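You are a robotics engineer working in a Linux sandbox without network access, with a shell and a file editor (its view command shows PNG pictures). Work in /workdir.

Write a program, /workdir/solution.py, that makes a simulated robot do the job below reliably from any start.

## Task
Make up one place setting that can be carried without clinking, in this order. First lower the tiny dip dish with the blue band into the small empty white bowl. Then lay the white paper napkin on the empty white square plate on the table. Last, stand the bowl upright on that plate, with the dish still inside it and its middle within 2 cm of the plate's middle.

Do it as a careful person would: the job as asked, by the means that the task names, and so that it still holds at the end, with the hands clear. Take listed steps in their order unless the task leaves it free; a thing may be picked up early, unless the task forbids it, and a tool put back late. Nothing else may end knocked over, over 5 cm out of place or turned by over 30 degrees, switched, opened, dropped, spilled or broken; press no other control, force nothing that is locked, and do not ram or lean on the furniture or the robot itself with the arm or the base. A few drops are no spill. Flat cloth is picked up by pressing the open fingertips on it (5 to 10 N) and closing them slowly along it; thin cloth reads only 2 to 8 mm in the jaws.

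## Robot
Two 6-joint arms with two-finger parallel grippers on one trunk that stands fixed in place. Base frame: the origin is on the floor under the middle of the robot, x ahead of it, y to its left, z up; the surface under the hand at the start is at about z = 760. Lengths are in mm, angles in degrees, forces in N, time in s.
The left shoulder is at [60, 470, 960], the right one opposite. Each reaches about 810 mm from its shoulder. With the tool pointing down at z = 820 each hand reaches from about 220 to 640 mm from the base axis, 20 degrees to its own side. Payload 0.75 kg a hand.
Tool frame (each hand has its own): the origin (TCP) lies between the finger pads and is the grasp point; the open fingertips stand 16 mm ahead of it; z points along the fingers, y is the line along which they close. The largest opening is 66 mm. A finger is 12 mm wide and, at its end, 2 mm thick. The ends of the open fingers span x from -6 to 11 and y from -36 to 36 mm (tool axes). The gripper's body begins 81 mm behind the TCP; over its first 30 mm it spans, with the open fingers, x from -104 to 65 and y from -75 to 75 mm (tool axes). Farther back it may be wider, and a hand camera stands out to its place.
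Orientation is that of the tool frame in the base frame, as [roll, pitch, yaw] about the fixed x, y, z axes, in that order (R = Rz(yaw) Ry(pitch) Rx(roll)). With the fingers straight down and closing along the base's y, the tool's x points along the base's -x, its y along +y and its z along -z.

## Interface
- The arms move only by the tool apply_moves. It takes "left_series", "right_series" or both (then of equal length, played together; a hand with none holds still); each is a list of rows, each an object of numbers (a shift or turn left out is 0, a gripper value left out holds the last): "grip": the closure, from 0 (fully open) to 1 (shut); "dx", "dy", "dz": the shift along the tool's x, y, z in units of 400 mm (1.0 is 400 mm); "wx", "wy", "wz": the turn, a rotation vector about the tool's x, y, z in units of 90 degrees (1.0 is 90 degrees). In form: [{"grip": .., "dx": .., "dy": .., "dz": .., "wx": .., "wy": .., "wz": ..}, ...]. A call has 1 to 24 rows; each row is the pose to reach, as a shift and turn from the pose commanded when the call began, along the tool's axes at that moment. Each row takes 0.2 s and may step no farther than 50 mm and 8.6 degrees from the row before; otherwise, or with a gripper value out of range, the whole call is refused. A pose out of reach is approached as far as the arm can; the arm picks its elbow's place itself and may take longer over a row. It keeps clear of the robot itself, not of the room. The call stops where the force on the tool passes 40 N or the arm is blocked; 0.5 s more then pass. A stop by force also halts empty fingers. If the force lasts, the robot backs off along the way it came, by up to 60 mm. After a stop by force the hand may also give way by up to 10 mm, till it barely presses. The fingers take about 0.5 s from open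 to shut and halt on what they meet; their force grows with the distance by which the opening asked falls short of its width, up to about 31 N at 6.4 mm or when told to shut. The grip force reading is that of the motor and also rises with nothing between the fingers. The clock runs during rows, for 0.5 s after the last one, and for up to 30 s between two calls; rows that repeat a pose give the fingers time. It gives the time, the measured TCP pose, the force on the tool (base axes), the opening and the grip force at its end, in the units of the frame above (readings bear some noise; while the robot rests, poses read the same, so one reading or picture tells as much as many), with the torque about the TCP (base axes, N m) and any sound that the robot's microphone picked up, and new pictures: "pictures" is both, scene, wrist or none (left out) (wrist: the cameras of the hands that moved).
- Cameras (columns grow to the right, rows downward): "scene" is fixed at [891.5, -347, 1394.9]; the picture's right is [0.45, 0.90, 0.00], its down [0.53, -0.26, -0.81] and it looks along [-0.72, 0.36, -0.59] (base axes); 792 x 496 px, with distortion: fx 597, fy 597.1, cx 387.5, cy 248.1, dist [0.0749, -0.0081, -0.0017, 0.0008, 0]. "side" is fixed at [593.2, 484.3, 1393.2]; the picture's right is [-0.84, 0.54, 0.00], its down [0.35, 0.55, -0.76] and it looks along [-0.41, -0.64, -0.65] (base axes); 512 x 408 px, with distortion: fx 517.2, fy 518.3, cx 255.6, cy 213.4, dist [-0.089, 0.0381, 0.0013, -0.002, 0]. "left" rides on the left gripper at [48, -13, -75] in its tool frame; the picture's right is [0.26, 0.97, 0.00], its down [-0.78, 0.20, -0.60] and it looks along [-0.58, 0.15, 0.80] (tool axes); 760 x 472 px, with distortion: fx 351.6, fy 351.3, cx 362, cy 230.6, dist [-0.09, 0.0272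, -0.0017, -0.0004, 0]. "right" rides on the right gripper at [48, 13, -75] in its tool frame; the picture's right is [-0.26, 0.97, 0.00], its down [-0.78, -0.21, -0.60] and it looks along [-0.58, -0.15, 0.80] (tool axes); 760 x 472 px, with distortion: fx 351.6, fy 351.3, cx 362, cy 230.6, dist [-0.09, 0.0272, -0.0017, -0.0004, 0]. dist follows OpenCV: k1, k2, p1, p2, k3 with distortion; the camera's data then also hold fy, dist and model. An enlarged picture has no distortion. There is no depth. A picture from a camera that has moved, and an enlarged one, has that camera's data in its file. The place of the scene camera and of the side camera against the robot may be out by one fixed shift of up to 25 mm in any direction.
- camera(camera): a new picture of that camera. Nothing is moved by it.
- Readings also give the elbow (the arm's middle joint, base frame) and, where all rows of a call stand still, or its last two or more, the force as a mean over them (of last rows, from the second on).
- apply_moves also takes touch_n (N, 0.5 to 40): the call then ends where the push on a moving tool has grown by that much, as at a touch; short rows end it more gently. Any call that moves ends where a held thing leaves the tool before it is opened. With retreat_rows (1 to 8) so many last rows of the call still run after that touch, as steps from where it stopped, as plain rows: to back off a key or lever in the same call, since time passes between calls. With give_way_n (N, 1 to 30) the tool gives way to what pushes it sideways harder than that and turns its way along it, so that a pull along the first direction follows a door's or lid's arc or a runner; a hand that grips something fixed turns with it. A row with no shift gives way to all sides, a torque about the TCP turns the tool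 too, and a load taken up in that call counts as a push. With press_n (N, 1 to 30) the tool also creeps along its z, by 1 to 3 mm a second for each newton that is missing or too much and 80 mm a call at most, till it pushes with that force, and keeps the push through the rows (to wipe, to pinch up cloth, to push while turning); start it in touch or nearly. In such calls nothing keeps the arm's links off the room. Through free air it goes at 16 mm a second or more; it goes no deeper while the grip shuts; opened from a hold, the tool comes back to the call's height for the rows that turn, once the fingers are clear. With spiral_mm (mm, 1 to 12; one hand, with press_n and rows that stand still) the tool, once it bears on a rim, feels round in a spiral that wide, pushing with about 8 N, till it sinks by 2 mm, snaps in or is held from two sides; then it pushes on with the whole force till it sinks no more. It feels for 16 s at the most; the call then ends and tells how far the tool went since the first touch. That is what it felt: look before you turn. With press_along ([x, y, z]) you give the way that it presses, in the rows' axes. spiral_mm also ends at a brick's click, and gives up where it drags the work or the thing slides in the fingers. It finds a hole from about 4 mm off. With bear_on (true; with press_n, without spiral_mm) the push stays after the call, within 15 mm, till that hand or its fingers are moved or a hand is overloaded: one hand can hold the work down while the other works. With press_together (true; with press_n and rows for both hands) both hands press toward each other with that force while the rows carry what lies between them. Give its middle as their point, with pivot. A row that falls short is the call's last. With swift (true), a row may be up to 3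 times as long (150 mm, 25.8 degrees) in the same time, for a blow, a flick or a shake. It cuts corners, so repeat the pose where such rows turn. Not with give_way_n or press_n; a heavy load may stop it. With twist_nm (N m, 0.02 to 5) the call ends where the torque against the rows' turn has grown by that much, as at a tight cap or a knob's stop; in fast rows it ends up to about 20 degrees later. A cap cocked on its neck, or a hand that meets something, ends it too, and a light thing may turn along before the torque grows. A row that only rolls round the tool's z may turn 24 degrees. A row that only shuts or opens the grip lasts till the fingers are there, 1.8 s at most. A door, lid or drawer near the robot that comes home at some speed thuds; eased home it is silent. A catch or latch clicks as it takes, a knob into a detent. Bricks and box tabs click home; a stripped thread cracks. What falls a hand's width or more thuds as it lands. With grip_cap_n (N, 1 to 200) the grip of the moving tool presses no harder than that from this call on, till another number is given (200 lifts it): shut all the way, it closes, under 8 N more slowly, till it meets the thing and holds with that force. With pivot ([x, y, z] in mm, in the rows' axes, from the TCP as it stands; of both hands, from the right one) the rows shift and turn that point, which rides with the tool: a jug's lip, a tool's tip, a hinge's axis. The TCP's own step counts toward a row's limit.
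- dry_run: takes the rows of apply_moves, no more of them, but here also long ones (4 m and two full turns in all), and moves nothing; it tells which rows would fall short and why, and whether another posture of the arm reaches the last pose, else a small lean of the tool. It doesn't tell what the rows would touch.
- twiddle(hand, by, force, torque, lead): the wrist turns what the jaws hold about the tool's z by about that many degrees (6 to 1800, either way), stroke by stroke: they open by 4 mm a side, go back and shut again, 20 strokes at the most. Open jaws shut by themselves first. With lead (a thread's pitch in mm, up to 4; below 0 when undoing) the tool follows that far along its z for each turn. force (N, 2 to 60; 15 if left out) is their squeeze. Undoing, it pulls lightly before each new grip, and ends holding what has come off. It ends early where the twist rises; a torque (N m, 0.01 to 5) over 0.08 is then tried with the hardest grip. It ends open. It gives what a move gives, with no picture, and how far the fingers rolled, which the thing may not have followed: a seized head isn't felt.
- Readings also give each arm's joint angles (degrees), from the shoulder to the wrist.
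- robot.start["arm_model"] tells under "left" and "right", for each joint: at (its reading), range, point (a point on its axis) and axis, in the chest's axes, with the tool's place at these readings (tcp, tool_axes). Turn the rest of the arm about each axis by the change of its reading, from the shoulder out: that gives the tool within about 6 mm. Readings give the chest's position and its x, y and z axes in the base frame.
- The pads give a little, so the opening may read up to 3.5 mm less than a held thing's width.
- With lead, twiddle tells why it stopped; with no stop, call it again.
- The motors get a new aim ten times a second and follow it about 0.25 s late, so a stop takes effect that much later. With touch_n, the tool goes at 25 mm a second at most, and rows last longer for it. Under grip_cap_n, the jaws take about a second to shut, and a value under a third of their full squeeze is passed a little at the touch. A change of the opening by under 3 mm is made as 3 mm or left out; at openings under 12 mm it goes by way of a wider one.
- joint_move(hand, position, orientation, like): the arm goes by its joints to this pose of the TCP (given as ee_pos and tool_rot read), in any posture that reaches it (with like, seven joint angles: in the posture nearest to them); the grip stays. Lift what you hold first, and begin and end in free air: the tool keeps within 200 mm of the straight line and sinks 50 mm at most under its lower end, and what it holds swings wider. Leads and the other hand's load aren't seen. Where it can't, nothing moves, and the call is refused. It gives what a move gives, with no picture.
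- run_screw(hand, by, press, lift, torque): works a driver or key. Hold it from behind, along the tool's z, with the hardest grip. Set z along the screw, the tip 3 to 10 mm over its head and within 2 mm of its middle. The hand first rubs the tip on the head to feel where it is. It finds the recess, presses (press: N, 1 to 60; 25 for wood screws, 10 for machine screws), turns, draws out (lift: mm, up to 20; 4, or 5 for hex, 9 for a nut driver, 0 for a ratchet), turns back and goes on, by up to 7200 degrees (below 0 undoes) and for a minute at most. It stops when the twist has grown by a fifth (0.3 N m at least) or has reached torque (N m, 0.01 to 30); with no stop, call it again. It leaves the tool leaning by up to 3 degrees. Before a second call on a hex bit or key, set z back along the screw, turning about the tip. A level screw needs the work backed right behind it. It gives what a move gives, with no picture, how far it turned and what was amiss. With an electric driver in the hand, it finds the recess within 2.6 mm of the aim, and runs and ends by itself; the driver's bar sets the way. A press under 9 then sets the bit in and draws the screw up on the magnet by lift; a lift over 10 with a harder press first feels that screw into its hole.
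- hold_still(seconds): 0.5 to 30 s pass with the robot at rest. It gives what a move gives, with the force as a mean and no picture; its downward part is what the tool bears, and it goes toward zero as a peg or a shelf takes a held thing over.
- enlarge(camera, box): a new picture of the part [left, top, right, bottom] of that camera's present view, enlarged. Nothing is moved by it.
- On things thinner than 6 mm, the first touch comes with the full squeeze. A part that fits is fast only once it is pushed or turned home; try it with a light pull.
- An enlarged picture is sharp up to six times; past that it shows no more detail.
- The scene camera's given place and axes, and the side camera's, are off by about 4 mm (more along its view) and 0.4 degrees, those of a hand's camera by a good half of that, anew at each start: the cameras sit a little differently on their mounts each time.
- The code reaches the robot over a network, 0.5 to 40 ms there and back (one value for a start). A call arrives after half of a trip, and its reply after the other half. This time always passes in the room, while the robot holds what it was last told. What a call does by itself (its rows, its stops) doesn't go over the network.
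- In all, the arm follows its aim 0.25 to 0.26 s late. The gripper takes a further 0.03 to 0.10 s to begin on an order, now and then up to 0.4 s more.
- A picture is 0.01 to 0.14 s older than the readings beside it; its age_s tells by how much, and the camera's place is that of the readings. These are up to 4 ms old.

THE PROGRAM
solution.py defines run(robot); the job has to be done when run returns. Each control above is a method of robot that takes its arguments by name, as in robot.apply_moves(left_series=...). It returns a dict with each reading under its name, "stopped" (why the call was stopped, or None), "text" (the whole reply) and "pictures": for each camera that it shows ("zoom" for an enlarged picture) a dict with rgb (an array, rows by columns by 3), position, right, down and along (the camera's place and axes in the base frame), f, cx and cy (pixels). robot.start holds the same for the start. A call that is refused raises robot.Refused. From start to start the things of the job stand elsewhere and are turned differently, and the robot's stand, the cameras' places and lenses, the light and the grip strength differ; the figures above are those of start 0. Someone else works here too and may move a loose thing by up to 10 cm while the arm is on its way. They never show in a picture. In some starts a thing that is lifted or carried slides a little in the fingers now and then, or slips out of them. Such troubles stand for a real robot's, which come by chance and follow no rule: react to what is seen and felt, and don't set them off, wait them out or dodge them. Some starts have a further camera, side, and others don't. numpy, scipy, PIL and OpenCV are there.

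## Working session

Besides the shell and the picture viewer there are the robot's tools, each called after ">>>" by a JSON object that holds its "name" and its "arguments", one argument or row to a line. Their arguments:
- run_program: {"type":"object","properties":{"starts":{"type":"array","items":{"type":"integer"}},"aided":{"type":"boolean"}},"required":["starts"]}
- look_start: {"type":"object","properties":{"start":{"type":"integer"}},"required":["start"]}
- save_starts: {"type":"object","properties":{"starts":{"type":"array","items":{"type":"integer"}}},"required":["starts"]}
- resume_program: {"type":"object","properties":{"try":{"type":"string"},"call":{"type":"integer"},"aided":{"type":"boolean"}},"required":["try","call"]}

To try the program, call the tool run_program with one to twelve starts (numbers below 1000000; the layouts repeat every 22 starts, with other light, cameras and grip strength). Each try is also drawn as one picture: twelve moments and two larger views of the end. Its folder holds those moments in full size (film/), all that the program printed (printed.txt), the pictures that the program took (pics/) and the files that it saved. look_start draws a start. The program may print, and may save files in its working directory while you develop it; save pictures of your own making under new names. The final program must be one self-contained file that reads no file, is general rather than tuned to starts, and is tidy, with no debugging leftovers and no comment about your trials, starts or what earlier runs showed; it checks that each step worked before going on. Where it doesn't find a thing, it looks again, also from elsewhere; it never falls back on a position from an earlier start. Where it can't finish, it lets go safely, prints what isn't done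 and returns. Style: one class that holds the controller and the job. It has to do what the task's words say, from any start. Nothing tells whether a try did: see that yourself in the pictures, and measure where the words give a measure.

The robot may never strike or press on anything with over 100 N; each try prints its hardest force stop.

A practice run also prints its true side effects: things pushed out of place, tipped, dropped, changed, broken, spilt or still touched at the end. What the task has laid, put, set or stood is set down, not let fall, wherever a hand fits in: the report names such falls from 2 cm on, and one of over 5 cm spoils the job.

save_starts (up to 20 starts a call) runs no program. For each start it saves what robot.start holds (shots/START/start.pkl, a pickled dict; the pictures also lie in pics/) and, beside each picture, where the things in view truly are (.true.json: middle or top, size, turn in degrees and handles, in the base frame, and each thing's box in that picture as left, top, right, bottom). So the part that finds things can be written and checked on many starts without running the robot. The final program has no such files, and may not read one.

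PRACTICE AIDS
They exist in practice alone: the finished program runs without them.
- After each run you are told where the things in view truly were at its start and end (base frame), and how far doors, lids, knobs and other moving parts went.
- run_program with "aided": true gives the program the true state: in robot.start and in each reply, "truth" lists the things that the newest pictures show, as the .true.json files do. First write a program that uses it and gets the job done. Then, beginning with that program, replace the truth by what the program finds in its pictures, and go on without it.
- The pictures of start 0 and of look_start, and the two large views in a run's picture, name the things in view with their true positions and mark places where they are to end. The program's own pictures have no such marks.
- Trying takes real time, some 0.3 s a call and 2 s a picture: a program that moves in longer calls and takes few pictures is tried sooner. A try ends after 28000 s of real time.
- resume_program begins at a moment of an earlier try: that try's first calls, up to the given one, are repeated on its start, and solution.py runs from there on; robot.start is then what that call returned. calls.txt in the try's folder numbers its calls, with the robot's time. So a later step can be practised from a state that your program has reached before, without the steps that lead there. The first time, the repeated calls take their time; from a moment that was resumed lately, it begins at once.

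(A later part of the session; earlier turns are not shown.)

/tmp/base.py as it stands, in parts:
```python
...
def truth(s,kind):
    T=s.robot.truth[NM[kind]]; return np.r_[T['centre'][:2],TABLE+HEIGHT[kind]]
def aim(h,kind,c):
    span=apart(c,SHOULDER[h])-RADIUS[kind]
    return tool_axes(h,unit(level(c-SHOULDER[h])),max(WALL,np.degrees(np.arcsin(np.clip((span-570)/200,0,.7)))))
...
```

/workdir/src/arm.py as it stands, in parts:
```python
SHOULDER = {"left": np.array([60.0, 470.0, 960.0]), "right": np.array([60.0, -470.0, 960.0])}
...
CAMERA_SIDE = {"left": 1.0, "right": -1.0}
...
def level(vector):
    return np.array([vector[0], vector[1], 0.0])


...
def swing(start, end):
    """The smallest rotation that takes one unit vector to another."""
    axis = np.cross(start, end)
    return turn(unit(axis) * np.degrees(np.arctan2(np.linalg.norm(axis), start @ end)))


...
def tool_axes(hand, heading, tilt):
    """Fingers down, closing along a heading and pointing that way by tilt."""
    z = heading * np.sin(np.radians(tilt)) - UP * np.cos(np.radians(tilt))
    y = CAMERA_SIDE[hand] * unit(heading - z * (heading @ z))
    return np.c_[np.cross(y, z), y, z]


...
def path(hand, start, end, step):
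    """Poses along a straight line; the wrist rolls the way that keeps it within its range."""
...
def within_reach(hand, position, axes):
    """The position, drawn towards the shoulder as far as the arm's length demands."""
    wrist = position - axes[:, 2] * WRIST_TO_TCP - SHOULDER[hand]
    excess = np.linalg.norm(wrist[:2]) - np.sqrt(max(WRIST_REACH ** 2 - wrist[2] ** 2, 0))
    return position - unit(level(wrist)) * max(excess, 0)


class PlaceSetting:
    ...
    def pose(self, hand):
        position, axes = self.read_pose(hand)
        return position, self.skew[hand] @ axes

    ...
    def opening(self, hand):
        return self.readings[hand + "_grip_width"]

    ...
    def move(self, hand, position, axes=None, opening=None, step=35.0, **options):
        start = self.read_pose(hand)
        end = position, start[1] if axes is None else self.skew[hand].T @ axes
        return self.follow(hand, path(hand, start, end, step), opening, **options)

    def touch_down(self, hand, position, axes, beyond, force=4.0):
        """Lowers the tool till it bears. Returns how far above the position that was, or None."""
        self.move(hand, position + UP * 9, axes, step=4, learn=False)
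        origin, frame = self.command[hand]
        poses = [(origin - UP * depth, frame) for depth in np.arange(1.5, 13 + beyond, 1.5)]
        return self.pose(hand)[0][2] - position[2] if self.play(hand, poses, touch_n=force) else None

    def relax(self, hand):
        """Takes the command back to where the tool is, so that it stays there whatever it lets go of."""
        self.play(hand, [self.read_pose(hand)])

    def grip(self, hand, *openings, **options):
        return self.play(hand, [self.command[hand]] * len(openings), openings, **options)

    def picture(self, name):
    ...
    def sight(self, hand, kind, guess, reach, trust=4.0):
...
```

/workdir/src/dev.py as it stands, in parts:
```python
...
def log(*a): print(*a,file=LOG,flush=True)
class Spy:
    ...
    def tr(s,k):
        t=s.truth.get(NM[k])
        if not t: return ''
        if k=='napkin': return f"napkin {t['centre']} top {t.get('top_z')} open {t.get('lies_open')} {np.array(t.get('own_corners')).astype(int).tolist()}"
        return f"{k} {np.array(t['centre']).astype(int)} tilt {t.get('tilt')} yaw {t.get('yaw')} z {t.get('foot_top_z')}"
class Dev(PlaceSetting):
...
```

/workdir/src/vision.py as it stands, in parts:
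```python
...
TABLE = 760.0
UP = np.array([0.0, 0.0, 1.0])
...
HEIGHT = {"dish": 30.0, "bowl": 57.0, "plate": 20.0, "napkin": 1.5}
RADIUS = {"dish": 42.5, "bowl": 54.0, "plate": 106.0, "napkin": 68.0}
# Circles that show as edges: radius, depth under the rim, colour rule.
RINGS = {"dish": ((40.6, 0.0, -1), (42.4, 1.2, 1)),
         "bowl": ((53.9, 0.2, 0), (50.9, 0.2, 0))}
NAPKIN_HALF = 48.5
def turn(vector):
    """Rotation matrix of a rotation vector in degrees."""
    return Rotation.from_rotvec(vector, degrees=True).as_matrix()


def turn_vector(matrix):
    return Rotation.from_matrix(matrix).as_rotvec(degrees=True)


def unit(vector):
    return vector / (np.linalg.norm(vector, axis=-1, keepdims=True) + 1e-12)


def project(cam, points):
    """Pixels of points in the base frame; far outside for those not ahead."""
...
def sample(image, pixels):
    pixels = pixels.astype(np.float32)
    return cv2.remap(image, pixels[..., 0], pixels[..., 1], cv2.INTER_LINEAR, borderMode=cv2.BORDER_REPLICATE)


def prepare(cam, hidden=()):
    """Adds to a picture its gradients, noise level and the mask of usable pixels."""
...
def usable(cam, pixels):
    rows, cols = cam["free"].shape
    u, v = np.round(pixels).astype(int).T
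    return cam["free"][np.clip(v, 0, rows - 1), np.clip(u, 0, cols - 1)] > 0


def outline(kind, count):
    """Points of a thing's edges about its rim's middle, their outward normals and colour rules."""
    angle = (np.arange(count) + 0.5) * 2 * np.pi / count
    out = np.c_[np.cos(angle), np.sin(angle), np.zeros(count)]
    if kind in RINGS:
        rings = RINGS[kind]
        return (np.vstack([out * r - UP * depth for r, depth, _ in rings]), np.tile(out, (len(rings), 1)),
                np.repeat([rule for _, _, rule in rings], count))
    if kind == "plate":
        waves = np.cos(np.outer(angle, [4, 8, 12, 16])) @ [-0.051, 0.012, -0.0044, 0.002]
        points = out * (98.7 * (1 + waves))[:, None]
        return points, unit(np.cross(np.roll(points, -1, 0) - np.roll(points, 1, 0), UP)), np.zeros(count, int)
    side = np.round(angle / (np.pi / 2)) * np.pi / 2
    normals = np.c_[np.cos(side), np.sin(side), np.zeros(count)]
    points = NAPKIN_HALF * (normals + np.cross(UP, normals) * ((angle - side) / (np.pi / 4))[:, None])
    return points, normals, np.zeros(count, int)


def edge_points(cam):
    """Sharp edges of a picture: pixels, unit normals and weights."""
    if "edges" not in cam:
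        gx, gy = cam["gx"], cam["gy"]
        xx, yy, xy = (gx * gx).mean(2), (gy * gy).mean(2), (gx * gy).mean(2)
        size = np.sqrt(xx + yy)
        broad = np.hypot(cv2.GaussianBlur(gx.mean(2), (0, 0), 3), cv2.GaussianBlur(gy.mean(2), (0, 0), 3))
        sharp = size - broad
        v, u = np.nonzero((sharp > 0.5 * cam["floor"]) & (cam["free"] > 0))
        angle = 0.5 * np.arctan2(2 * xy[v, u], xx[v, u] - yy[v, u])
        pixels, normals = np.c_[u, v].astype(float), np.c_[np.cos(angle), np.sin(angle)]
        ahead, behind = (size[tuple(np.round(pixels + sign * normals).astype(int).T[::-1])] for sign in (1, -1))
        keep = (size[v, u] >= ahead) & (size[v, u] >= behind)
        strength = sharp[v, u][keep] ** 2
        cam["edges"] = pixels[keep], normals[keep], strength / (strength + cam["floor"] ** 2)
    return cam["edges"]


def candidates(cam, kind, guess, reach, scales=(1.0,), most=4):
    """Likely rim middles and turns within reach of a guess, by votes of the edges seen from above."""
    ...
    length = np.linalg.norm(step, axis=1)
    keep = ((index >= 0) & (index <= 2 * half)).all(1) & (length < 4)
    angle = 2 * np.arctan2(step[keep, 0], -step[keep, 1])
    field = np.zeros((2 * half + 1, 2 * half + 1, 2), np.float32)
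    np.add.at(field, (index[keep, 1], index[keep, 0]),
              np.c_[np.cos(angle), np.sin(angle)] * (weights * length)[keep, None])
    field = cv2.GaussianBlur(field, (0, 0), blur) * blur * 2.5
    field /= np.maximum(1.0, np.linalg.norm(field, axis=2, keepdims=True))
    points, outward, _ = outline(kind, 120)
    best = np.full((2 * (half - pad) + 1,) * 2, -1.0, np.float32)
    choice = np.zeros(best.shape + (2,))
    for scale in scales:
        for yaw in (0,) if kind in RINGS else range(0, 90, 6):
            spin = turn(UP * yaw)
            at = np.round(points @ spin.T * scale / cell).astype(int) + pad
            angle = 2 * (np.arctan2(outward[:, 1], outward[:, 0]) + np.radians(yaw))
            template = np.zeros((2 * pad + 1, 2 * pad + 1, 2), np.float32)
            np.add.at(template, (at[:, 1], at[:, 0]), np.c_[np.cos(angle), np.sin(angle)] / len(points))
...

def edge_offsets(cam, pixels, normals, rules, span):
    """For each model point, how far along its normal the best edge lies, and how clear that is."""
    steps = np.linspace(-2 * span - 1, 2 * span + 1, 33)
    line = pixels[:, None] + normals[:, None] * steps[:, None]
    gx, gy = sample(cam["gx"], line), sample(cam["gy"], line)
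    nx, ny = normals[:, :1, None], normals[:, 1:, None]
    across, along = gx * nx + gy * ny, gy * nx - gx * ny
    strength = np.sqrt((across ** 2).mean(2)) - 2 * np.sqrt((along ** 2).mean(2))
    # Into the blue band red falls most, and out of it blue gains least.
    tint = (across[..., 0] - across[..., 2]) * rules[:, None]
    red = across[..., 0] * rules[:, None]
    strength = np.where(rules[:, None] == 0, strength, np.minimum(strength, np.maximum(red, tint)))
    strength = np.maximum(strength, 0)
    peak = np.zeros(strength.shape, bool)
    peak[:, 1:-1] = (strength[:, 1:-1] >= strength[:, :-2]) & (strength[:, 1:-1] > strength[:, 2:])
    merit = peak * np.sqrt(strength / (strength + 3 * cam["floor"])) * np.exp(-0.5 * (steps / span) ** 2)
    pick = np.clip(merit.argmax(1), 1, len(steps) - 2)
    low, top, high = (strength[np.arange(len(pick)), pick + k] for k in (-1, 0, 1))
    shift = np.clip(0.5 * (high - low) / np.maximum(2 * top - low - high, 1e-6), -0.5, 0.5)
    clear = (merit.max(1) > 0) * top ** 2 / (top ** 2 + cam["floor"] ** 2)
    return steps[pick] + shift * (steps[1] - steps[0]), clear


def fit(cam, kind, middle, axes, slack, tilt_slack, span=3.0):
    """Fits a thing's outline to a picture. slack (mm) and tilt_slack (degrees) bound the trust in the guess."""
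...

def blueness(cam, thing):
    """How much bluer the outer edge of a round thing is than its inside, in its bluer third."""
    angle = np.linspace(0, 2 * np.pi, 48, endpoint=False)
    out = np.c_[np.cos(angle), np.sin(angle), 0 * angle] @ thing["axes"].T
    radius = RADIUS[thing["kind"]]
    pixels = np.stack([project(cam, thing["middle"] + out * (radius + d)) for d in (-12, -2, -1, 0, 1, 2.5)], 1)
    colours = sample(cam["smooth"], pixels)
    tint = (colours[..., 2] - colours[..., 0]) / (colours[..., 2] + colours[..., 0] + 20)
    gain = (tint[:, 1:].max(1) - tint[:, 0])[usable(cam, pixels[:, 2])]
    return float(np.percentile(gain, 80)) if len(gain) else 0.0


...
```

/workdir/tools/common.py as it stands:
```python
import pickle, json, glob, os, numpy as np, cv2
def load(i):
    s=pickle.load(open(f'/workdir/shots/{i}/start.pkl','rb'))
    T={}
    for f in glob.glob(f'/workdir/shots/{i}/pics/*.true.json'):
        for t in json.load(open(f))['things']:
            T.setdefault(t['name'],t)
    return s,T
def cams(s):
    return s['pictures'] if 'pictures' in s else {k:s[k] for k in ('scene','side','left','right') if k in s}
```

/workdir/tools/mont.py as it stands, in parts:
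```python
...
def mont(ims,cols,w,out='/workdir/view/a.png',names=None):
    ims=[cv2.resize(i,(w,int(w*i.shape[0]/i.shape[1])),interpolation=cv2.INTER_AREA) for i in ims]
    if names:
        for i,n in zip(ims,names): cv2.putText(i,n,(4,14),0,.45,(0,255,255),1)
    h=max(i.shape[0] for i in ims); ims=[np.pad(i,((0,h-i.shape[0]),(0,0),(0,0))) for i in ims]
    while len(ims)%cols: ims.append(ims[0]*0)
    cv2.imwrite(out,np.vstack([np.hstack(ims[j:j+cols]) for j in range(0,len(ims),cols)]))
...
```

View /workdir/view/a.png

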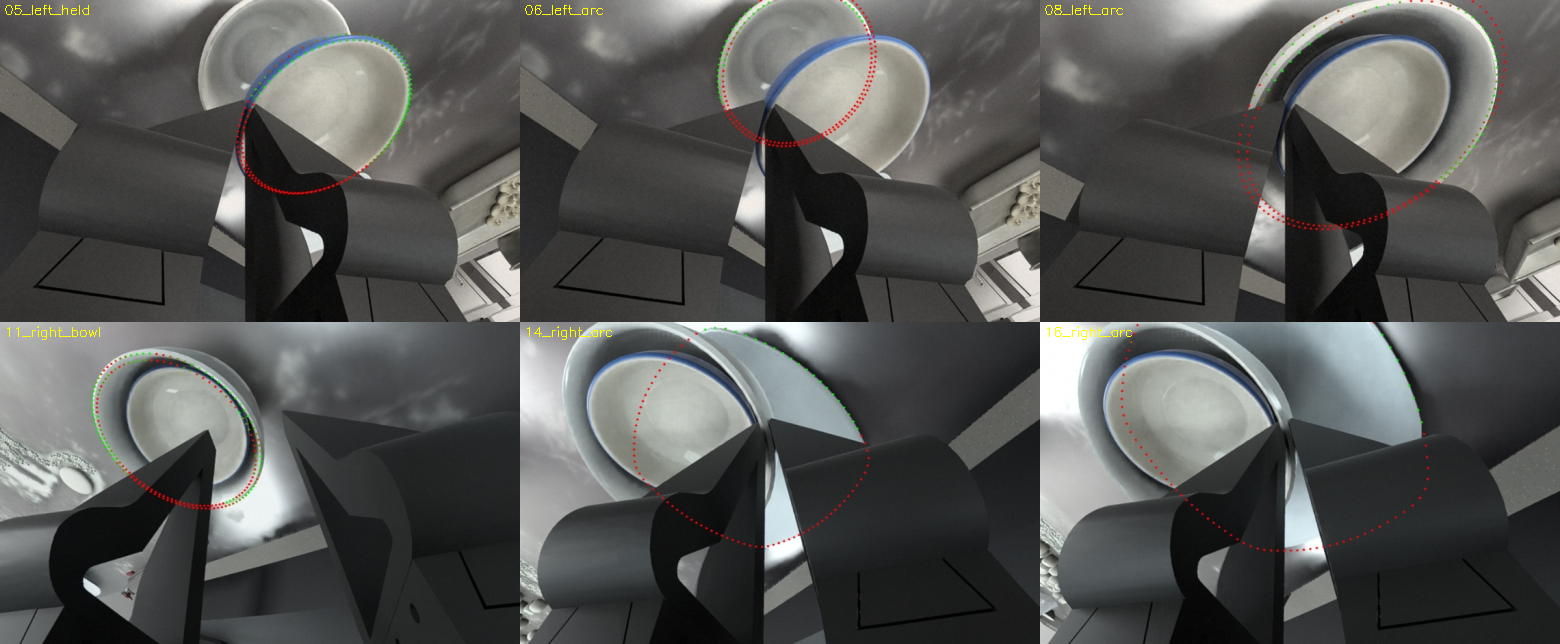

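```bash
cd /workdir; cat >> /tmp/base.py <<'E'
def rim_in_tool(s,h,f):
    p,A=s.pose(h); a=np.linspace(0,2*np.pi,720); pts=(f['middle']+np.c_[np.cos(a),np.sin(a),0*a]@f['axes'].T*(RADIUS[f['kind']]-1.4)-p)@A
    near=pts[np.linalg.norm(pts[:,:2],axis=1)<30]
    if not len(near): return np.zeros(3)
    k=np.argmin(np.abs(near[:,0])); return near[k]*[1,CAMERA_SIDE[h],-1]+[0,0,16]
def probe(s,h,kind,guess,tag,tilt=6):
    cam=s.picture(h); f=max((fit(cam,kind,guess+d,np.eye(3),8,tilt,span=5) for d in (0,UP*5,-UP*5)),key=lambda f:f['score'])
    s.k+=1; cv2.imwrite('%02d_%s.jpg'%(s.k,tag),cam['rgb'][:,:,::-1]); p,A=s.pose(h)
    log('  ',tag,'sc %.2f'%f['score'],'rim(y,depth)',rim_in_tool(s,h,f)[1:],'x %.1f'%((f['middle']-p)@A[:,0]),'tilt',turn_vector(swing(UP,f['axes'][:,2]))[:2],'w',s.opening(h),s.robot.tr(kind)); return f
def quiet_end(s):
    s.move('left',s.pose('left')[0]+UP*20); s.move('left',np.array([250,200,1050.]),tool_axes('left',np.array([0,-1.,0]),0))
E
cat > /tmp/body.py <<'E'

def run(robot):
    s=Dev(Spy(robot))
    for h in SHOULDER: s.move(h,np.array([280,450*CAMERA_SIDE[h],1020.]),tool_axes(h,np.array([1.,0,0]),0))
    h='right'
    for kind,depth in (('dish',11),('dish',13),('dish',15),('bowl',11),('bowl',14)):
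        log(kind,depth)
        c=truth(s,kind); u=unit(level(c-SHOULDER[h])); A=aim(h,kind,c); r=RADIUS[kind]-2
        p=s.pose(h)[0]
        if p[2]<880: s.move(h,within_reach(h,np.r_[p[:2],880],s.pose(h)[1]))
        s.move(h,within_reach(h,c-u*r+UP*80,A),A,opening=24); c=s.sight(h,kind,c,130)
        s.move(h,c-u*r-A[:,2]*45,A,step=15); c=s.sight(h,kind,c,20,2)
        s.move(h,c-u*r-A[:,2]*26,A,step=8)
        P=c-u*r-A[:,2]*(16-depth); s.move(h,P,A,step=5); log('   grasp error u,z',np.array([(s.pose(h)[0]-P)@u,(s.pose(h)[0]-P)[2]]))
        f=probe(s,h,kind,c,'before',1.5); p0=s.pose(h)[0]
        s.relax(h); s.grip(h,20,12,6,0,0,0,0,0); f=probe(s,h,kind,c,'shut'); log('    hand moved',s.pose(h)[0]-p0)
        p1=s.pose(h)[0]; s.move(h,p1+UP*35,step=8); probe(s,h,kind,f['middle']+s.pose(h)[0]-p1,'lifted')
        s.touch_down(h,p1,A,8); s.grip(h,8,14,24,24); s.move(h,s.pose(h)[0]-A[:,2]*35,step=8); s.picture(h)
    quiet_end(s)
E
cat src/vision.py src/arm.py src/dev.py /tmp/base.py /tmp/body.py > solution.py
```

```text
(no output)
```

>>> {"name": "run_program", "arguments": {
  "starts": [11,14],
  "aided": true
}}

```text
start 11: the program crashed; ended at 14 s after 6 calls; force stops 0; side effects: none; picture: runs/013_start11/film.png
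truly, at the start (base frame, mm): dip dish middle [613.0, -107.0, 775.0], turned 163.0 degrees; small bowl middle [339.0, 9.0, 788.0], turned 93.0 degrees; paper napkin middle [440.0, -390.0, 761.0], its own corners [[379.0, -355.0, 760.0], [399.0, -447.0, 760.0], [495.0, -429.0, 760.0], [477.0, -336.0, 761.0]], 100% lying open; plate at the table edge middle [407.0, -203.0, 770.0], turned 88.0 degrees; wrapper roller handle middle [309.0, 220.0, 817.0], turned to -0.0 degrees (shut 0.0, open 30.0); wrapper roller middle [291.0, 344.0, 780.0], turned to 0.0 degrees (shut 0.0, open 360.0); dough disc middle [462.0, 278.0, 765.0]; dough disc middle [397.0, 355.0, 765.0]
truly, at the end (base frame, mm): dip dish middle [567.0, -130.0, 775.0], turned 163.0 degrees; small bowl middle [339.0, 9.0, 788.0], turned 93.0 degrees; paper napkin middle [440.0, -390.0, 761.0], its own corners [[379.0, -355.0, 760.0], [399.0, -447.0, 760.0], [495.0, -429.0, 760.0], [477.0, -336.0, 761.0]], 100% lying open; plate at the table edge middle [407.0, -203.0, 770.0], turned 88.0 degrees; wrapper roller swivel middle [276.0, 479.0, 781.0], turned to 0.0 degrees (shut 0.0, open 360.0); wrapper roller middle [291.0, 344.0, 780.0], turned to 0.0 degrees (shut 0.0, open 360.0); dough disc middle [397.0, 355.0, 765.0]; flour bowl middle [777.0, 83.0, 790.0], turned -90.0 degrees; wrapper roller handle middle [309.0, 220.0, 817.0], turned to -0.0 degrees (shut 0.0, open 30.0); dumpling middle [755.0, -384.0, 774.0]; dumpling middle [793.0, -378.0, 773.0]; dough disc middle [462.0, 278.0, 765.0]; finished dumpling wrapper middle [381.0, 688.0, 769.0], its own corners [[352.0, 717.0, 769.0], [353.0, 660.0, 769.0], [411.0, 658.0, 770.0], [410.0, 717.0, 769.0]], 100% lying open; finished dumpling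 wrapper middle [386.0, 694.0, 770.0], its own corners [[358.0, 723.0, 770.0], [358.0, 667.0, 770.0], [415.0, 665.0, 770.0], [414.0, 722.0, 771.0]], 100% lying open; plate of wrappers middle [377.0, 704.0, 770.0], turned -88.0 degrees; finished dumpling wrapper middle [379.0, 710.0, 772.0], its own corners [[348.0, 741.0, 770.0], [348.0, 680.0, 772.0], [411.0, 678.0, 771.0], [410.0, 740.0, 772.0]], 100% lying open
truly, parts that move: wrapper roller handle turns from 0 (shut) to 30 (open) degrees: -0 at the start, -0 to -0 on the way, -0 at the end; wrapper roller turns from 0 (shut) to 360 (open) degrees: 0 at the start, 0 to 0 on the way, 0 at the end; wrapper roller swivel turns from 0 (shut) to 360 (open) degrees: 0 at the start, 0 to 0 on the way, 0 at the end
Traceback (most recent call last):
  File "solution.py", line 542, in run
    s.move(h,c-u*r-A[:,2]*45,A,step=15); c=s.sight(h,kind,c,20,2)
                                           ~~~~~~~^^^^^^^^^^^^^^^
  File "solution.py", line 424, in sight
    thing = max(fits, key=lambda f: f["score"])
ValueError: max() iterable argument is empty

start 14: the program ran to its end; ended at 111 s after 93 calls; force stops 0; side effects: none; picture: runs/013_start14/film.png
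truly, at the start (base frame, mm): dip dish middle [661.0, -161.0, 775.0], turned -14.0 degrees; small bowl middle [406.0, 1.0, 788.0], turned -83.0 degrees; paper napkin middle [390.0, -440.0, 761.0], its own corners [[329.0, -405.0, 760.0], [349.0, -497.0, 760.0], [445.0, -479.0, 760.0], [427.0, -386.0, 761.0]], 100% lying open; plate at the table edge middle [415.0, -214.0, 770.0], turned -178.0 degrees; wrapper roller handle middle [259.0, 170.0, 817.0], turned to -0.0 degrees (shut 0.0, open 30.0); dough disc middle [412.0, 228.0, 765.0]; wrapper roller middle [241.0, 294.0, 780.0], turned to 0.0 degrees (shut 0.0, open 360.0); dough disc middle [347.0, 305.0, 765.0]; dumpling middle [705.0, -434.0, 774.0]; flour bowl middle [727.0, 33.0, 790.0], turned -90.0 degrees; dumpling middle [714.0, -507.0, 773.0]; dumpling middle [743.0, -428.0, 773.0]; teaspoon middle [500.0, -680.0, 767.0], turned -10.0 degrees
truly, at the end (base frame, mm): dip dish middle [675.0, -166.0, 775.0], turned -35.0 degrees; small bowl middle [423.0, -4.0, 788.0], turned -99.0 degrees; paper napkin middle [390.0, -440.0, 761.0], its own corners [[329.0, -405.0, 760.0], [349.0, -497.0, 760.0], [445.0, -479.0, 760.0], [427.0, -386.0, 761.0]], 100% lying open; plate at the table edge middle [415.0, -214.0, 770.0], turned -178.0 degrees; wrapper roller handle middle [259.0, 170.0, 817.0], turned to -0.0 degrees (shut 0.0, open 30.0); wrapper roller middle [241.0, 294.0, 780.0], turned to 0.0 degrees (shut 0.0, open 360.0); dough disc middle [412.0, 228.0, 765.0]; dough disc middle [347.0, 305.0, 765.0]; wrapper roller swivel middle [226.0, 429.0, 781.0], turned to 0.0 degrees (shut 0.0, open 360.0); flour bowl middle [727.0, 33.0, 790.0], turned -90.0 degrees; dough piece middle [552.0, 371.0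, 772.0]
truly, parts that move: wrapper roller handle turns from 0 (shut) to 30 (open) degrees: -0 at the start, -0 to -0 on the way, -0 at the end; wrapper roller turns from 0 (shut) to 360 (open) degrees: 0 at the start, 0 to 0 on the way, 0 at the end; wrapper roller swivel turns from 0 (shut) to 360 (open) degrees: 0 at the start, 0 to 0 on the way, 0 at the end
```

```bash
cd /workdir; for i in 11 14; do echo == $i; tools/lg runs/013_start$i/log.txt | grep -v "_right_\|touch"; done
```

```text
== 11
dish 11
== 14
dish 11
 grasp error u,z [1.4 -1. ]
 before sc 0.76 rim(y,depth) [-2.4 13.1] x 1.3 tilt [0.6 0.2] w 24.1 dish [661 -161 775] tilt 0 yaw -14.0 z [760, 790]
 shut sc 0.77 rim(y,depth) [2.4 6.6] x 4.0 tilt [3.2 -2.4] w 3.2 dish [666 -162 776] tilt 2 yaw -18.0 z [760, 792]
 hand moved [0.7 0. 0.1]
 lifted sc 0.75 rim(y,depth) [2.3 7.1] x 4.1 tilt [2.3 -0.6] w 3.2 dish [663 -165 793] tilt 1 yaw -19.0 z [777, 810]
dish 13
 grasp error u,z [0.4 4.7]
 before sc 0.77 rim(y,depth) [-2.8 9.3] x -0.5 tilt [0.4 0.4] w 24.5 dish [671 -159 775] tilt 0 yaw -18.0 z [760, 790]
 shut sc 0.75 rim(y,depth) [1.9 7.3] x 6.3 tilt [6.3 -3.9] w 3.2 dish [673 -164 778] tilt 6 yaw -27.0 z [759, 797]
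 hand moved [-3. -1.5 -4.1]
 lifted sc 0.74 rim(y,depth) [0.9 9.7] x 6.2 tilt [5.2 -2.4] w 3.2 dish [670 -166 803] tilt 5 yaw -27.0 z [784, 822]
dish 15
 grasp error u,z [-0.2 -0.2]
 before sc 0.76 rim(y,depth) [-1.2 15.6] x -1.1 tilt [-0.4 -0.6] w 24.1 dish [672 -162 775] tilt 0 yaw -27.0 z [760, 790]
 shut sc 0.74 rim(y,depth) [2.5 9.6] x 5.6 tilt [5.6 -5. ] w 2.2 dish [674 -168 777] tilt 5 yaw -36.0 z [757, 797]
 hand moved [-2.7 -1.7 -1.8]
 lifted sc 0.74 rim(y,depth) [2.1 9.8] x 5.5 tilt [4.7 -3.6] w 2.2 dish [671 -170 803] tilt 4 yaw -36.0 z [784, 822]
bowl 11
 grasp error u,z [1.1 -0.8]
 before sc 0.69 rim(y,depth) [-2.6 16.3] x -4.5 tilt [-1.1 0.1] w 23.8 bowl [406 1 788] tilt 0 yaw -83.0 z [760, 817]
 shut sc 0.38 rim(y,depth) [-2.7 17. ] x -2.0 tilt [-0.1 -1.8] w 4.0 bowl [416 -2 790] tilt 3 yaw -94.0 z [757, 822]
 hand moved [3.1 -1.9 -0.5]
 lifted sc 0.75 rim(y,depth) [-1. 18.9] x 2.6 tilt [0.3 2.1] w 4.0 bowl [416 -8 818] tilt 2 yaw -94.0 z [787, 849]
bowl 14
 grasp error u,z [1.1 0.4]
 before sc 0.69 rim(y,depth) [-1.8 16.4] x 0.5 tilt [-0.8 0. ] w 24.1 bowl [416 -2 788] tilt 0 yaw -95.0 z [760, 817]
 shut sc 0.67 rim(y,depth) [-1.1 19.2] x 4.1 tilt [0.4 1.2] w 4.0 bowl [421 -3 790] tilt 1 yaw -99.0 z [760, 819]
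 hand moved [0.5 -0.4 0.5]
 lifted sc 0.75 rim(y,depth) [-0.7 19.6] x 4.5 tilt [-0.1 1.9] w 4.0 bowl [420 -4 821] tilt 1 yaw -99.0 z [791, 851]
```

```bash
cd /workdir; ls runs/013_start14/*.jpg | head -30 | xargs -n1 basename | tr '\n' ' '; python3 - <<'E'
import cv2,sys
sys.path.insert(0,'tools'); from mont import mont
fs=['03_before','04_shut','05_lifted','13_before','14_shut','15_lifted']
mont([cv2.imread(f'runs/013_start14/{f}.jpg')[0:330,100:520] for f in fs],3,520,names=fs)
E
```

```text
01_right_dish.jpg 02_right_dish.jpg 03_before.jpg 04_shut.jpg 05_lifted.jpg 06_right_dish.jpg 07_right_dish.jpg 08_before.jpg 09_shut.jpg 10_lifted.jpg 11_right_dish.jpg 12_right_dish.jpg 13_before.jpg 14_shut.jpg 15_lifted.jpg 16_right_bowl.jpg 17_right_bowl.jpg 18_before.jpg 19_shut.jpg 20_lifted.jpg 21_right_bowl.jpg 22_right_bowl.jpg 23_before.jpg 24_shut.jpg 25_lifted.jpg 
```

View /workdir/view/a.png

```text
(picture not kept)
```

```bash
cd /workdir; cat > tools/ov2.py <<'E'
import pickle,sys,numpy as np,cv2
sys.path.insert(0,'/workdir/tools'); from mont import mont
exec(open('/workdir/src/vision.py').read()); exec(open('/workdir/src/arm.py').read())
np.set_printoptions(precision=1,suppress=True,linewidth=200)
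def loadcam(f):
    d=pickle.load(open(f,'rb')); cam=prepare(d['cam']); cam['free']=np.unpackbits(d['free'])[:cam['free'].size].reshape(cam['free'].shape); return d,cam
def over(cam,f,z=3,m=15):
    lo=np.maximum(f['pixels'].min(0)-m,0).astype(int); hi=np.minimum(f['pixels'].max(0)+m,cam['rgb'].shape[1::-1]).astype(int)
    im=cv2.resize(cam['rgb'][lo[1]:hi[1],lo[0]:hi[0],::-1],None,fx=z,fy=z,interpolation=cv2.INTER_CUBIC)
    for p,h,u in zip(f['pixels'],f['hits'],usable(cam,f['pixels'])):
        if u: cv2.circle(im,tuple(((p-lo+.5)*z*8).astype(int)),10,(0,int(255*h),int(255*(1-h))),-1,cv2.LINE_AA,3)
    return im
if __name__=='__main__':
    ims=[]
    for f in sys.argv[1:]:
        d,cam=loadcam(f); ims.append(over(cam,d['things'][0]))
    mont(ims,2,780)
E
python3 tools/ov2.py runs/012_start14/{04,12}*held.pkl
```

```text
(no output)
```

View /workdir/view/a.png

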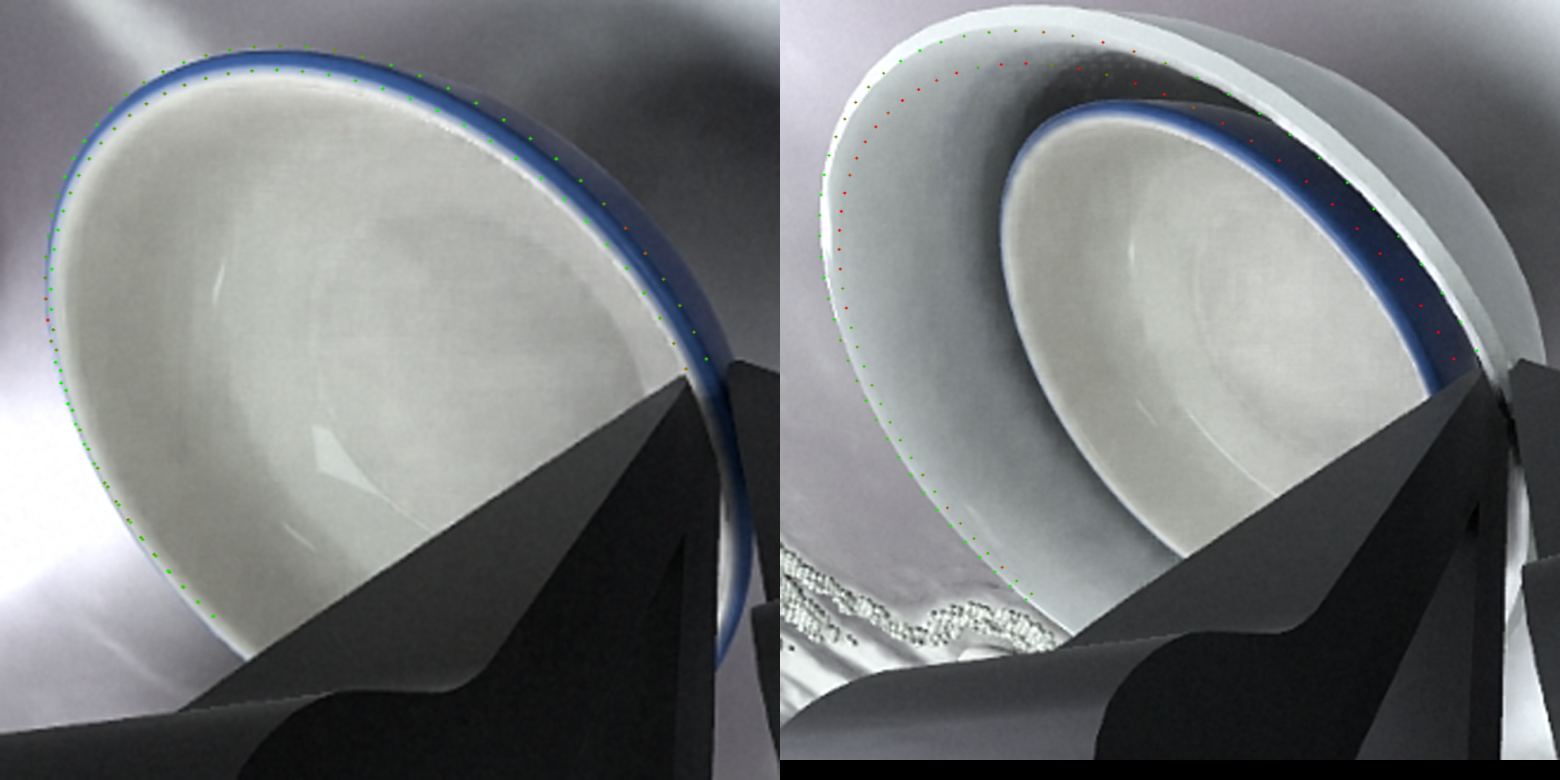

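```bash
cd /workdir; cp src/vision.py src/vision_old.py; python3 - <<'E'
s=open('src/vision.py').read()
a=s.index('def edge_offsets'); b=s.index('def blueness')
new='''def edge_offsets(cam, kind, pixels, normals, span):
    """For each place on an outline, how far along its normal the best edge lies, and how clear that is.

    pixels holds one row of places for each ring; the rings of a rim are looked for together.
    """
    steps = np.linspace(-2 * span - 1, 2 * span + 1, 41)
    line = (pixels[:, :, None] + normals[:, None] * steps[:, None]).reshape(-1, len(steps), 2)
    gx, gy = (sample(cam[key], line).reshape(*pixels.shape[:2], len(steps), 3) for key in ("gx", "gy"))
    nx, ny = normals[:, :1, None], normals[:, 1:, None]
    across, along = gx * nx + gy * ny, gy * nx - gx * ny
    strength = np.sqrt((across ** 2).mean(3)) - 2 * np.sqrt((along ** 2).mean(3))
    if kind == "dish":
        # Into the blue band red falls most, and out of it red gains most or all colours fall.
        strength[0] = np.minimum(strength[0], np.maximum(across[0, ..., 2], 0) - across[0, ..., 0])
        strength[1] *= np.where(across[1, ..., 0] > across[1, ..., 2], 0.7, 0.1)
    if kind == "bowl":
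        # The rim's top is lighter than the wall inside it, and mostly than what lies outside.
        strength[0] *= across[0].mean(2) > 0
        strength[1] *= np.where(across[1].mean(2) < 0, 1.0, 0.4)
    strength = np.maximum(strength, 0)
    total = (strength / (strength + 2 * cam["floor"])).sum(0)
    peak = np.zeros(total.shape, bool)
    peak[:, 1:-1] = (total[:, 1:-1] >= total[:, :-2]) & (total[:, 1:-1] > total[:, 2:])
    merit = peak * total * np.exp(-0.5 * (steps / span) ** 2)
    each, pick = np.arange(len(merit)), np.clip(merit.argmax(1), 1, len(steps) - 2)
    low, top, high = (total[each, pick + k] for k in (-1, 0, 1))
    shift = np.clip(0.5 * (high - low) / np.maximum(2 * top - low - high, 1e-6), -0.5, 0.5)
    power = (strength[:, each, pick] ** 2).sum(0)
    return steps[pick] + shift * (steps[1] - steps[0]), (merit.max(1) > 0) * power / (power + cam["floor"] ** 2)


def fit(cam, kind, middle, axes, slack, tilt_slack, span=3.0):
    """Fits a thing's outline to a picture. slack (mm) and tilt_slack (degrees) bound the trust in the guess."""
    rings, outward = outline(kind, 96)
    points, tangents = rings[0], np.cross(UP, outward)
    per_mm = cam["f"] / np.linalg.norm(middle - cam["position"])
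    rough = max(0.7, per_mm * (2.5 if kind == "napkin" else 0.4))
    trust = 1 / np.r_[np.broadcast_to(slack, 3), np.broadcast_to(tilt_slack, 2), 1e-3 if kind in RINGS else 20]

    def frame(state):
        return axes @ turn([state[3], state[4], 0]) @ turn(UP * state[5])

    def seen_at(state, local=points):
        return project(cam, middle + axes @ state[:3] + local @ frame(state).T)

    state = np.zeros(6)
    for width in np.maximum(span * per_mm * np.array([1, 1, 0.7, 0.5, 0.35, 0.25, 0.2, 0.2]), 1.3 * rough):
        pixels = seen_at(state)
        normals = unit(seen_at(state, points + tangents) - pixels)[:, ::-1] * [-1, 1]
        normals *= np.sign(((seen_at(state, points + outward) - pixels) * normals).sum(1))[:, None]
        shown = usable(cam, pixels)
        offsets, clear = edge_offsets(cam, kind, np.array([seen_at(state, ring) for ring in rings]), normals, width)
        slopes = np.stack([((seen_at(state + 0.1 * e) - pixels) * normals).sum(1) / 0.1 for e in np.eye(6)], 1)
        change = np.zeros(6)
        for _ in range(3):
            miss = offsets - slopes @ change
            weight = shown * clear / (1 + (miss / (0.6 * width)) ** 2) / (3 * rough) ** 2
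            normal = slopes.T @ (slopes * weight[:, None]) + np.diag(trust ** 2)
            change = np.linalg.solve(normal, slopes.T @ (weight * offsets) - trust ** 2 * state)
        state = state + change
    hits = shown * clear * np.exp(-0.5 * ((offsets - slopes @ change) / rough) ** 2)
    return {"kind": kind, "middle": middle + axes @ state[:3], "axes": frame(state), "shown": shown.mean(),
            "score": hits.sum() / max(shown.sum(), 0.45 * len(shown)),
            "spread": np.sqrt(np.diag(np.linalg.inv(normal))), "pixels": pixels, "hits": hits}


'''
s=s[:a]+new+s[b:]
a=s.index('def outline'); b=s.index('def edge_points')
s=s[:a]+'''def outline(kind, count):
    """Rings of points on a thing's edges about its rim's middle, and their outward normals."""
    angle = (np.arange(count) + 0.5) * 2 * np.pi / count
    out = np.c_[np.cos(angle), np.sin(angle), np.zeros(count)]
    if kind in RINGS:
        return [out * radius - UP * depth for radius, depth in RINGS[kind]], out
    if kind == "plate":
        waves = np.cos(np.outer(angle, [4, 8, 12, 16])) @ [-0.051, 0.012, -0.0044, 0.002]
        points = out * (98.7 * (1 + waves))[:, None]
        return [points], unit(np.cross(np.roll(points, -1, 0) - np.roll(points, 1, 0), UP))
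    side = np.round(angle / (np.pi / 2)) * np.pi / 2
    normals = np.c_[np.cos(side), np.sin(side), np.zeros(count)]
    return [NAPKIN_HALF * (normals + np.cross(UP, normals) * ((angle - side) / (np.pi / 4))[:, None])], normals


'''+s[b:]
s=s.replace('''# Circles that show as edges: radius, depth under the rim, colour rule.
RINGS = {"dish": ((40.6, 0.0, -1), (42.4, 1.2, 1)),
         "bowl": ((53.9, 0.2, 0), (50.9, 0.2, 0))}''','''# The inner and the outer circle that show as a rim's edges: radius, and depth under the rim's top.
RINGS = {"dish": ((40.6, 0.0), (42.4, 1.2)), "bowl": ((50.9, 0.2), (53.9, 0.2))}''')
s=s.replace('''    points, outward, _ = outline(kind, 120)
''','''    rings, outward = outline(kind, 120)
    points = np.mean(rings, axis=0)
''')
open('src/vision.py','w').write(s)
E
cat > /tmp/t1.py <<'E'
exec(open('/workdir/tools/ov2.py').read().split("if __name__")[0])
import glob
WALL=13.5
def held_fit(cam,kind,p,A,sd):
    r=RADIUS[kind]-1.5; B=A@turn([sd*WALL,0,0])@np.diag([1,-1,-1.])
    fs=[fit(cam,kind,p+A@[x,sd*r*.972,z+r*.233],B,(8,2,6),(3,8),span=4) for z in (1,7) for x in (-6,6)]
    return max(fs,key=lambda f:f['score']),fs
ims=[]
for f in sorted(glob.glob('/workdir/runs/012*/*held.pkl')):
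    d,cam=loadcam(f); t=d['things'][0]; h=f.split('_')[-2]; sd=CAMERA_SIDE[h]; p,A=d['pose']
    g,fs=held_fit(cam,t['kind'],p,A,sd)
    if g['score']<.4: print(f[14:],'none %.2f'%g['score']); continue
    print(f[14:],t['kind'],'old',A.T@(t['middle']-p),100*A.T@t['axes'][:,2],'new %.2f'%g['score'],A.T@(g['middle']-p),100*A.T@g['axes'][:,2],['%.2f'%x['score'] for x in fs])
    if 'start14' in f and f.split('/')[-1][:2] in('04','12'): ims.append(over(cam,g))
mont(ims,2,780)
E
python3 /tmp/t1.py
```

```text
012_start0/04_left_held.pkl dish old [ 2.  39.2 20.4] [ -0.5  21.5 -97.7] new 0.93 [ 2.1 37.4 17. ] [ -0.4  24.4 -97. ] ['0.50', '0.93', '0.91', '0.92']
012_start0/05_left_held.pkl dish old [ 1.6 38.5 19.5] [ -1.   22.8 -97.4] new 0.94 [ 1.6 37.4 17.1] [ -0.5  25.1 -96.8] ['0.53', '0.94', '0.91', '0.92']
012_start0/07_left_held.pkl dish old [ 1.8 37.6 18. ] [ -0.7  23.8 -97.1] new 0.94 [ 1.7 37.3 17. ] [  0.3  24.8 -96.9] ['0.84', '0.94', '0.90', '0.90']
012_start0/12_right_held.pkl bowl old [ -4.1 -51.8  24.4] [  7.4 -14.  -98.7] new 0.65 [  5.3 -49.6  15.7] [  9.3 -25.2 -96.3] ['0.55', '0.65', '0.51', '0.63']
012_start0/13_right_held.pkl bowl old [  2.5 -50.2  13.7] [  6.6 -30.  -95.2] new 0.76 [  7.  -50.6  18.7] [ 12.5 -23.8 -96.3] ['0.50', '0.74', '0.51', '0.76']
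012_start0/15_right_held.pkl bowl old [ -3.5 -52.2  29.5] [  7.4 -21.4 -97.4] new 0.63 [  6.  -50.8  19.6] [  5.7 -21.8 -97.4] ['0.46', '0.58', '0.51', '0.63']
012_start11/04_right_held.pkl dish old [  3.6 -43.8  24.3] [  3.1 -22.9 -97.3] new 0.90 [  3.4 -40.2  17.3] [  1.3 -28.5 -95.9] ['0.58', '0.85', '0.90', '0.89']
012_start11/05_right_held.pkl none 0.20
012_start11/07_right_held.pkl none 0.14
012_start11/12_right_held.pkl bowl old [  1.6 -52.4  17.2] [  0.  -22.9 -97.3] new 0.95 [  1.7 -52.3  16.9] [ -0.2 -23.1 -97.3] ['0.92', '0.92', '0.95', '0.95']
012_start11/13_right_held.pkl bowl old [  1.9 -52.3  16.6] [ -0.3 -23.7 -97.2] new 0.92 [  1.8 -52.4  16.8] [ -0.3 -23.5 -97.2] ['0.55', '0.88', '0.92', '0.52']
012_start11/15_right_held.pkl bowl old [  1.7 -53.2  17.2] [ -1.5 -20.4 -97.9] new 0.68 [  2.7 -50.8  12.9] [ -3.  -24.1 -97. ] ['0.65', '0.68', '0.63', '0.47']
012_start14/04_right_held.pkl dish old [  5.6 -41.8  20.3] [  7.2 -23.1 -97. ] new 0.88 [  5.4 -40.1  16.6] [  7.1 -25.3 -96.5] ['0.30', '0.86', '0.86', '0.88']
012_start14/05_right_held.pkl dish old [  5.4 -40.1  16.7] [  8.5 -25.6 -96.3] new 0.93 [  5.3 -39.1  14.5] [  8.3 -27.3 -95.9] ['0.35', '0.93', '0.49', '0.91']
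012_start14/07_right_held.pkl dish old [  5.8 -40.2  17.2] [  9.  -24.8 -96.4] new 0.97 [  5.6 -39.   14.8] [  8.6 -27.2 -95.9] ['0.34', '0.97', '0.53', '0.96']
012_start14/12_right_held.pkl bowl old [  3.4 -52.8  23.6] [  2.4 -27.6 -96.1] new 0.96 [  4.9 -50.3  22.1] [  3.8 -26.2 -96.4] ['0.61', '0.96', '0.47', '0.96']
012_start14/13_right_held.pkl bowl old [  3.1 -52.3  23.7] [  2.4 -28.5 -95.8] new 0.89 [  4.9 -50.2  22.8] [  3.9 -26.7 -96.3] ['0.20', '0.52', '0.52', '0.89']
012_start14/15_right_held.pkl bowl old [  2.5 -52.3  22. ] [  2.7 -26.2 -96.5] new 0.80 [  4.5 -50.4  21.4] [  4.  -24.4 -96.9] ['0.58', '0.67', '0.47', '0.80']
012_start3/04_right_held.pkl none 0.29
012_start3/05_right_held.pkl none 0.22
012_start3/07_right_held.pkl dish old [  6.  -37.3   2.4] [  2.1 -10.  -99.5] new 0.53 [  8.4 -40.7   3.8] [ 13.4 -14.7 -98. ] ['0.29', '0.53', '0.02', '0.24']
012_start3/12_right_held.pkl bowl old [  5.2 -51.8  14.8] [  4.6 -21.5 -97.5] new 0.88 [  5.1 -51.2  14. ] [  4.1 -22.3 -97.4] ['0.65', '0.88', '0.60', '0.87']
012_start3/13_right_held.pkl bowl old [  5.2 -51.5  15. ] [  4.4 -21.9 -97.5] new 0.83 [  5.3 -52.1  16. ] [  4.3 -21.3 -97.6] ['0.61', '0.81', '0.60', '0.83']
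012_start3/15_right_held.pkl bowl old [  4.7 -53.9  26.9] [  4.1 -17.6 -98.4] new 0.70 [  6.3 -49.6  17.4] [  2.9 -26.7 -96.3] ['0.39', '0.70', '0.59', '0.66']
012_start8/04_left_held.pkl none 0.15
012_start8/05_left_held.pkl none 0.08
012_start8/07_left_held.pkl none 0.05
012_start8/12_right_held.pkl bowl old [  1.5 -50.8  18.3] [  0.1 -21.6 -97.6] new 0.85 [  1.6 -50.9  18.4] [  0.3 -21.6 -97.6] ['0.82', '0.83', '0.84', '0.85']
012_start8/13_right_held.pkl none 0.10
012_start8/15_right_held.pkl none 0.06
012_start9/04_right_held.pkl dish old [ 10.  -40.1  21.7] [ 11.1 -26.7 -95.7] new 0.94 [  9.8 -39.5  18.9] [ 11.2 -26.3 -95.8] ['0.37', '0.92', '0.39', '0.94']
012_start9/05_right_held.pkl dish old [  9.3 -38.1  17.8] [  9.4 -31.4 -94.5] new 0.90 [  9.7 -39.4  19.4] [ 11.7 -27.3 -95.5] ['0.33', '0.89', '0.35', '0.90']
012_start9/07_right_held.pkl dish old [  9.7 -39.6  20.8] [  9.9 -26.3 -96. ] new 0.96 [ 10.1 -38.5  18.2] [ 11.7 -29.1 -95. ] ['0.36', '0.96', '0.33', '0.95']
012_start9/12_right_held.pkl none 0.22
012_start9/13_right_held.pkl none 0.10
012_start9/15_right_held.pkl none 0.24
```

```bash
cd /workdir; cat > tools/t_cand.py <<'E'
import sys,pickle,time; sys.path.insert(0,'/workdir/tools')
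from common import *
exec(open('/workdir/src/vision.py').read())
from multiprocessing import Pool
cv2.setNumThreads(1)
def one(i):
    s,T=load(i); out=[]
    for name in ('scene','side'):
        cam=prepare(s['pictures'][name])
        for kind in HEIGHT:
            for y in (-400,400):
                for m,a in candidates(cam,kind,np.array([480.,y,TABLE+HEIGHT[kind]]),400,(0.97,1.03),most=5):
                    f=fit(cam,kind,m,a,15,1.0); f['cam']=name; f['start']=i; out.append(f)
    return out
if __name__=='__main__':
    t=time.time()
    with Pool(2) as p: R=p.map(one,range(40))
    pickle.dump(R,open('/tmp/cands.pkl','wb')); print(time.time()-t)
    names={}
    for i in range(40):
        for n in load(i)[1]: names[n]=names.get(n,0)+1
    print(names)
E
OMP_NUM_THREADS=1 timeout 560 python3 tools/t_cand.py
```

```text
113.35775685310364
{'dip dish': 40, 'small bowl': 40, 'paper napkin': 40, 'plate at the table edge': 40, 'wrapper roller handle': 38, 'dough disc': 39, 'wrapper roller': 39, 'wrapper roller swivel': 5, 'dough piece': 4, 'dumpling': 6, 'flour bowl': 5, 'teaspoon': 2, 'finished dumpling wrapper': 2, 'plate of wrappers': 2}
```

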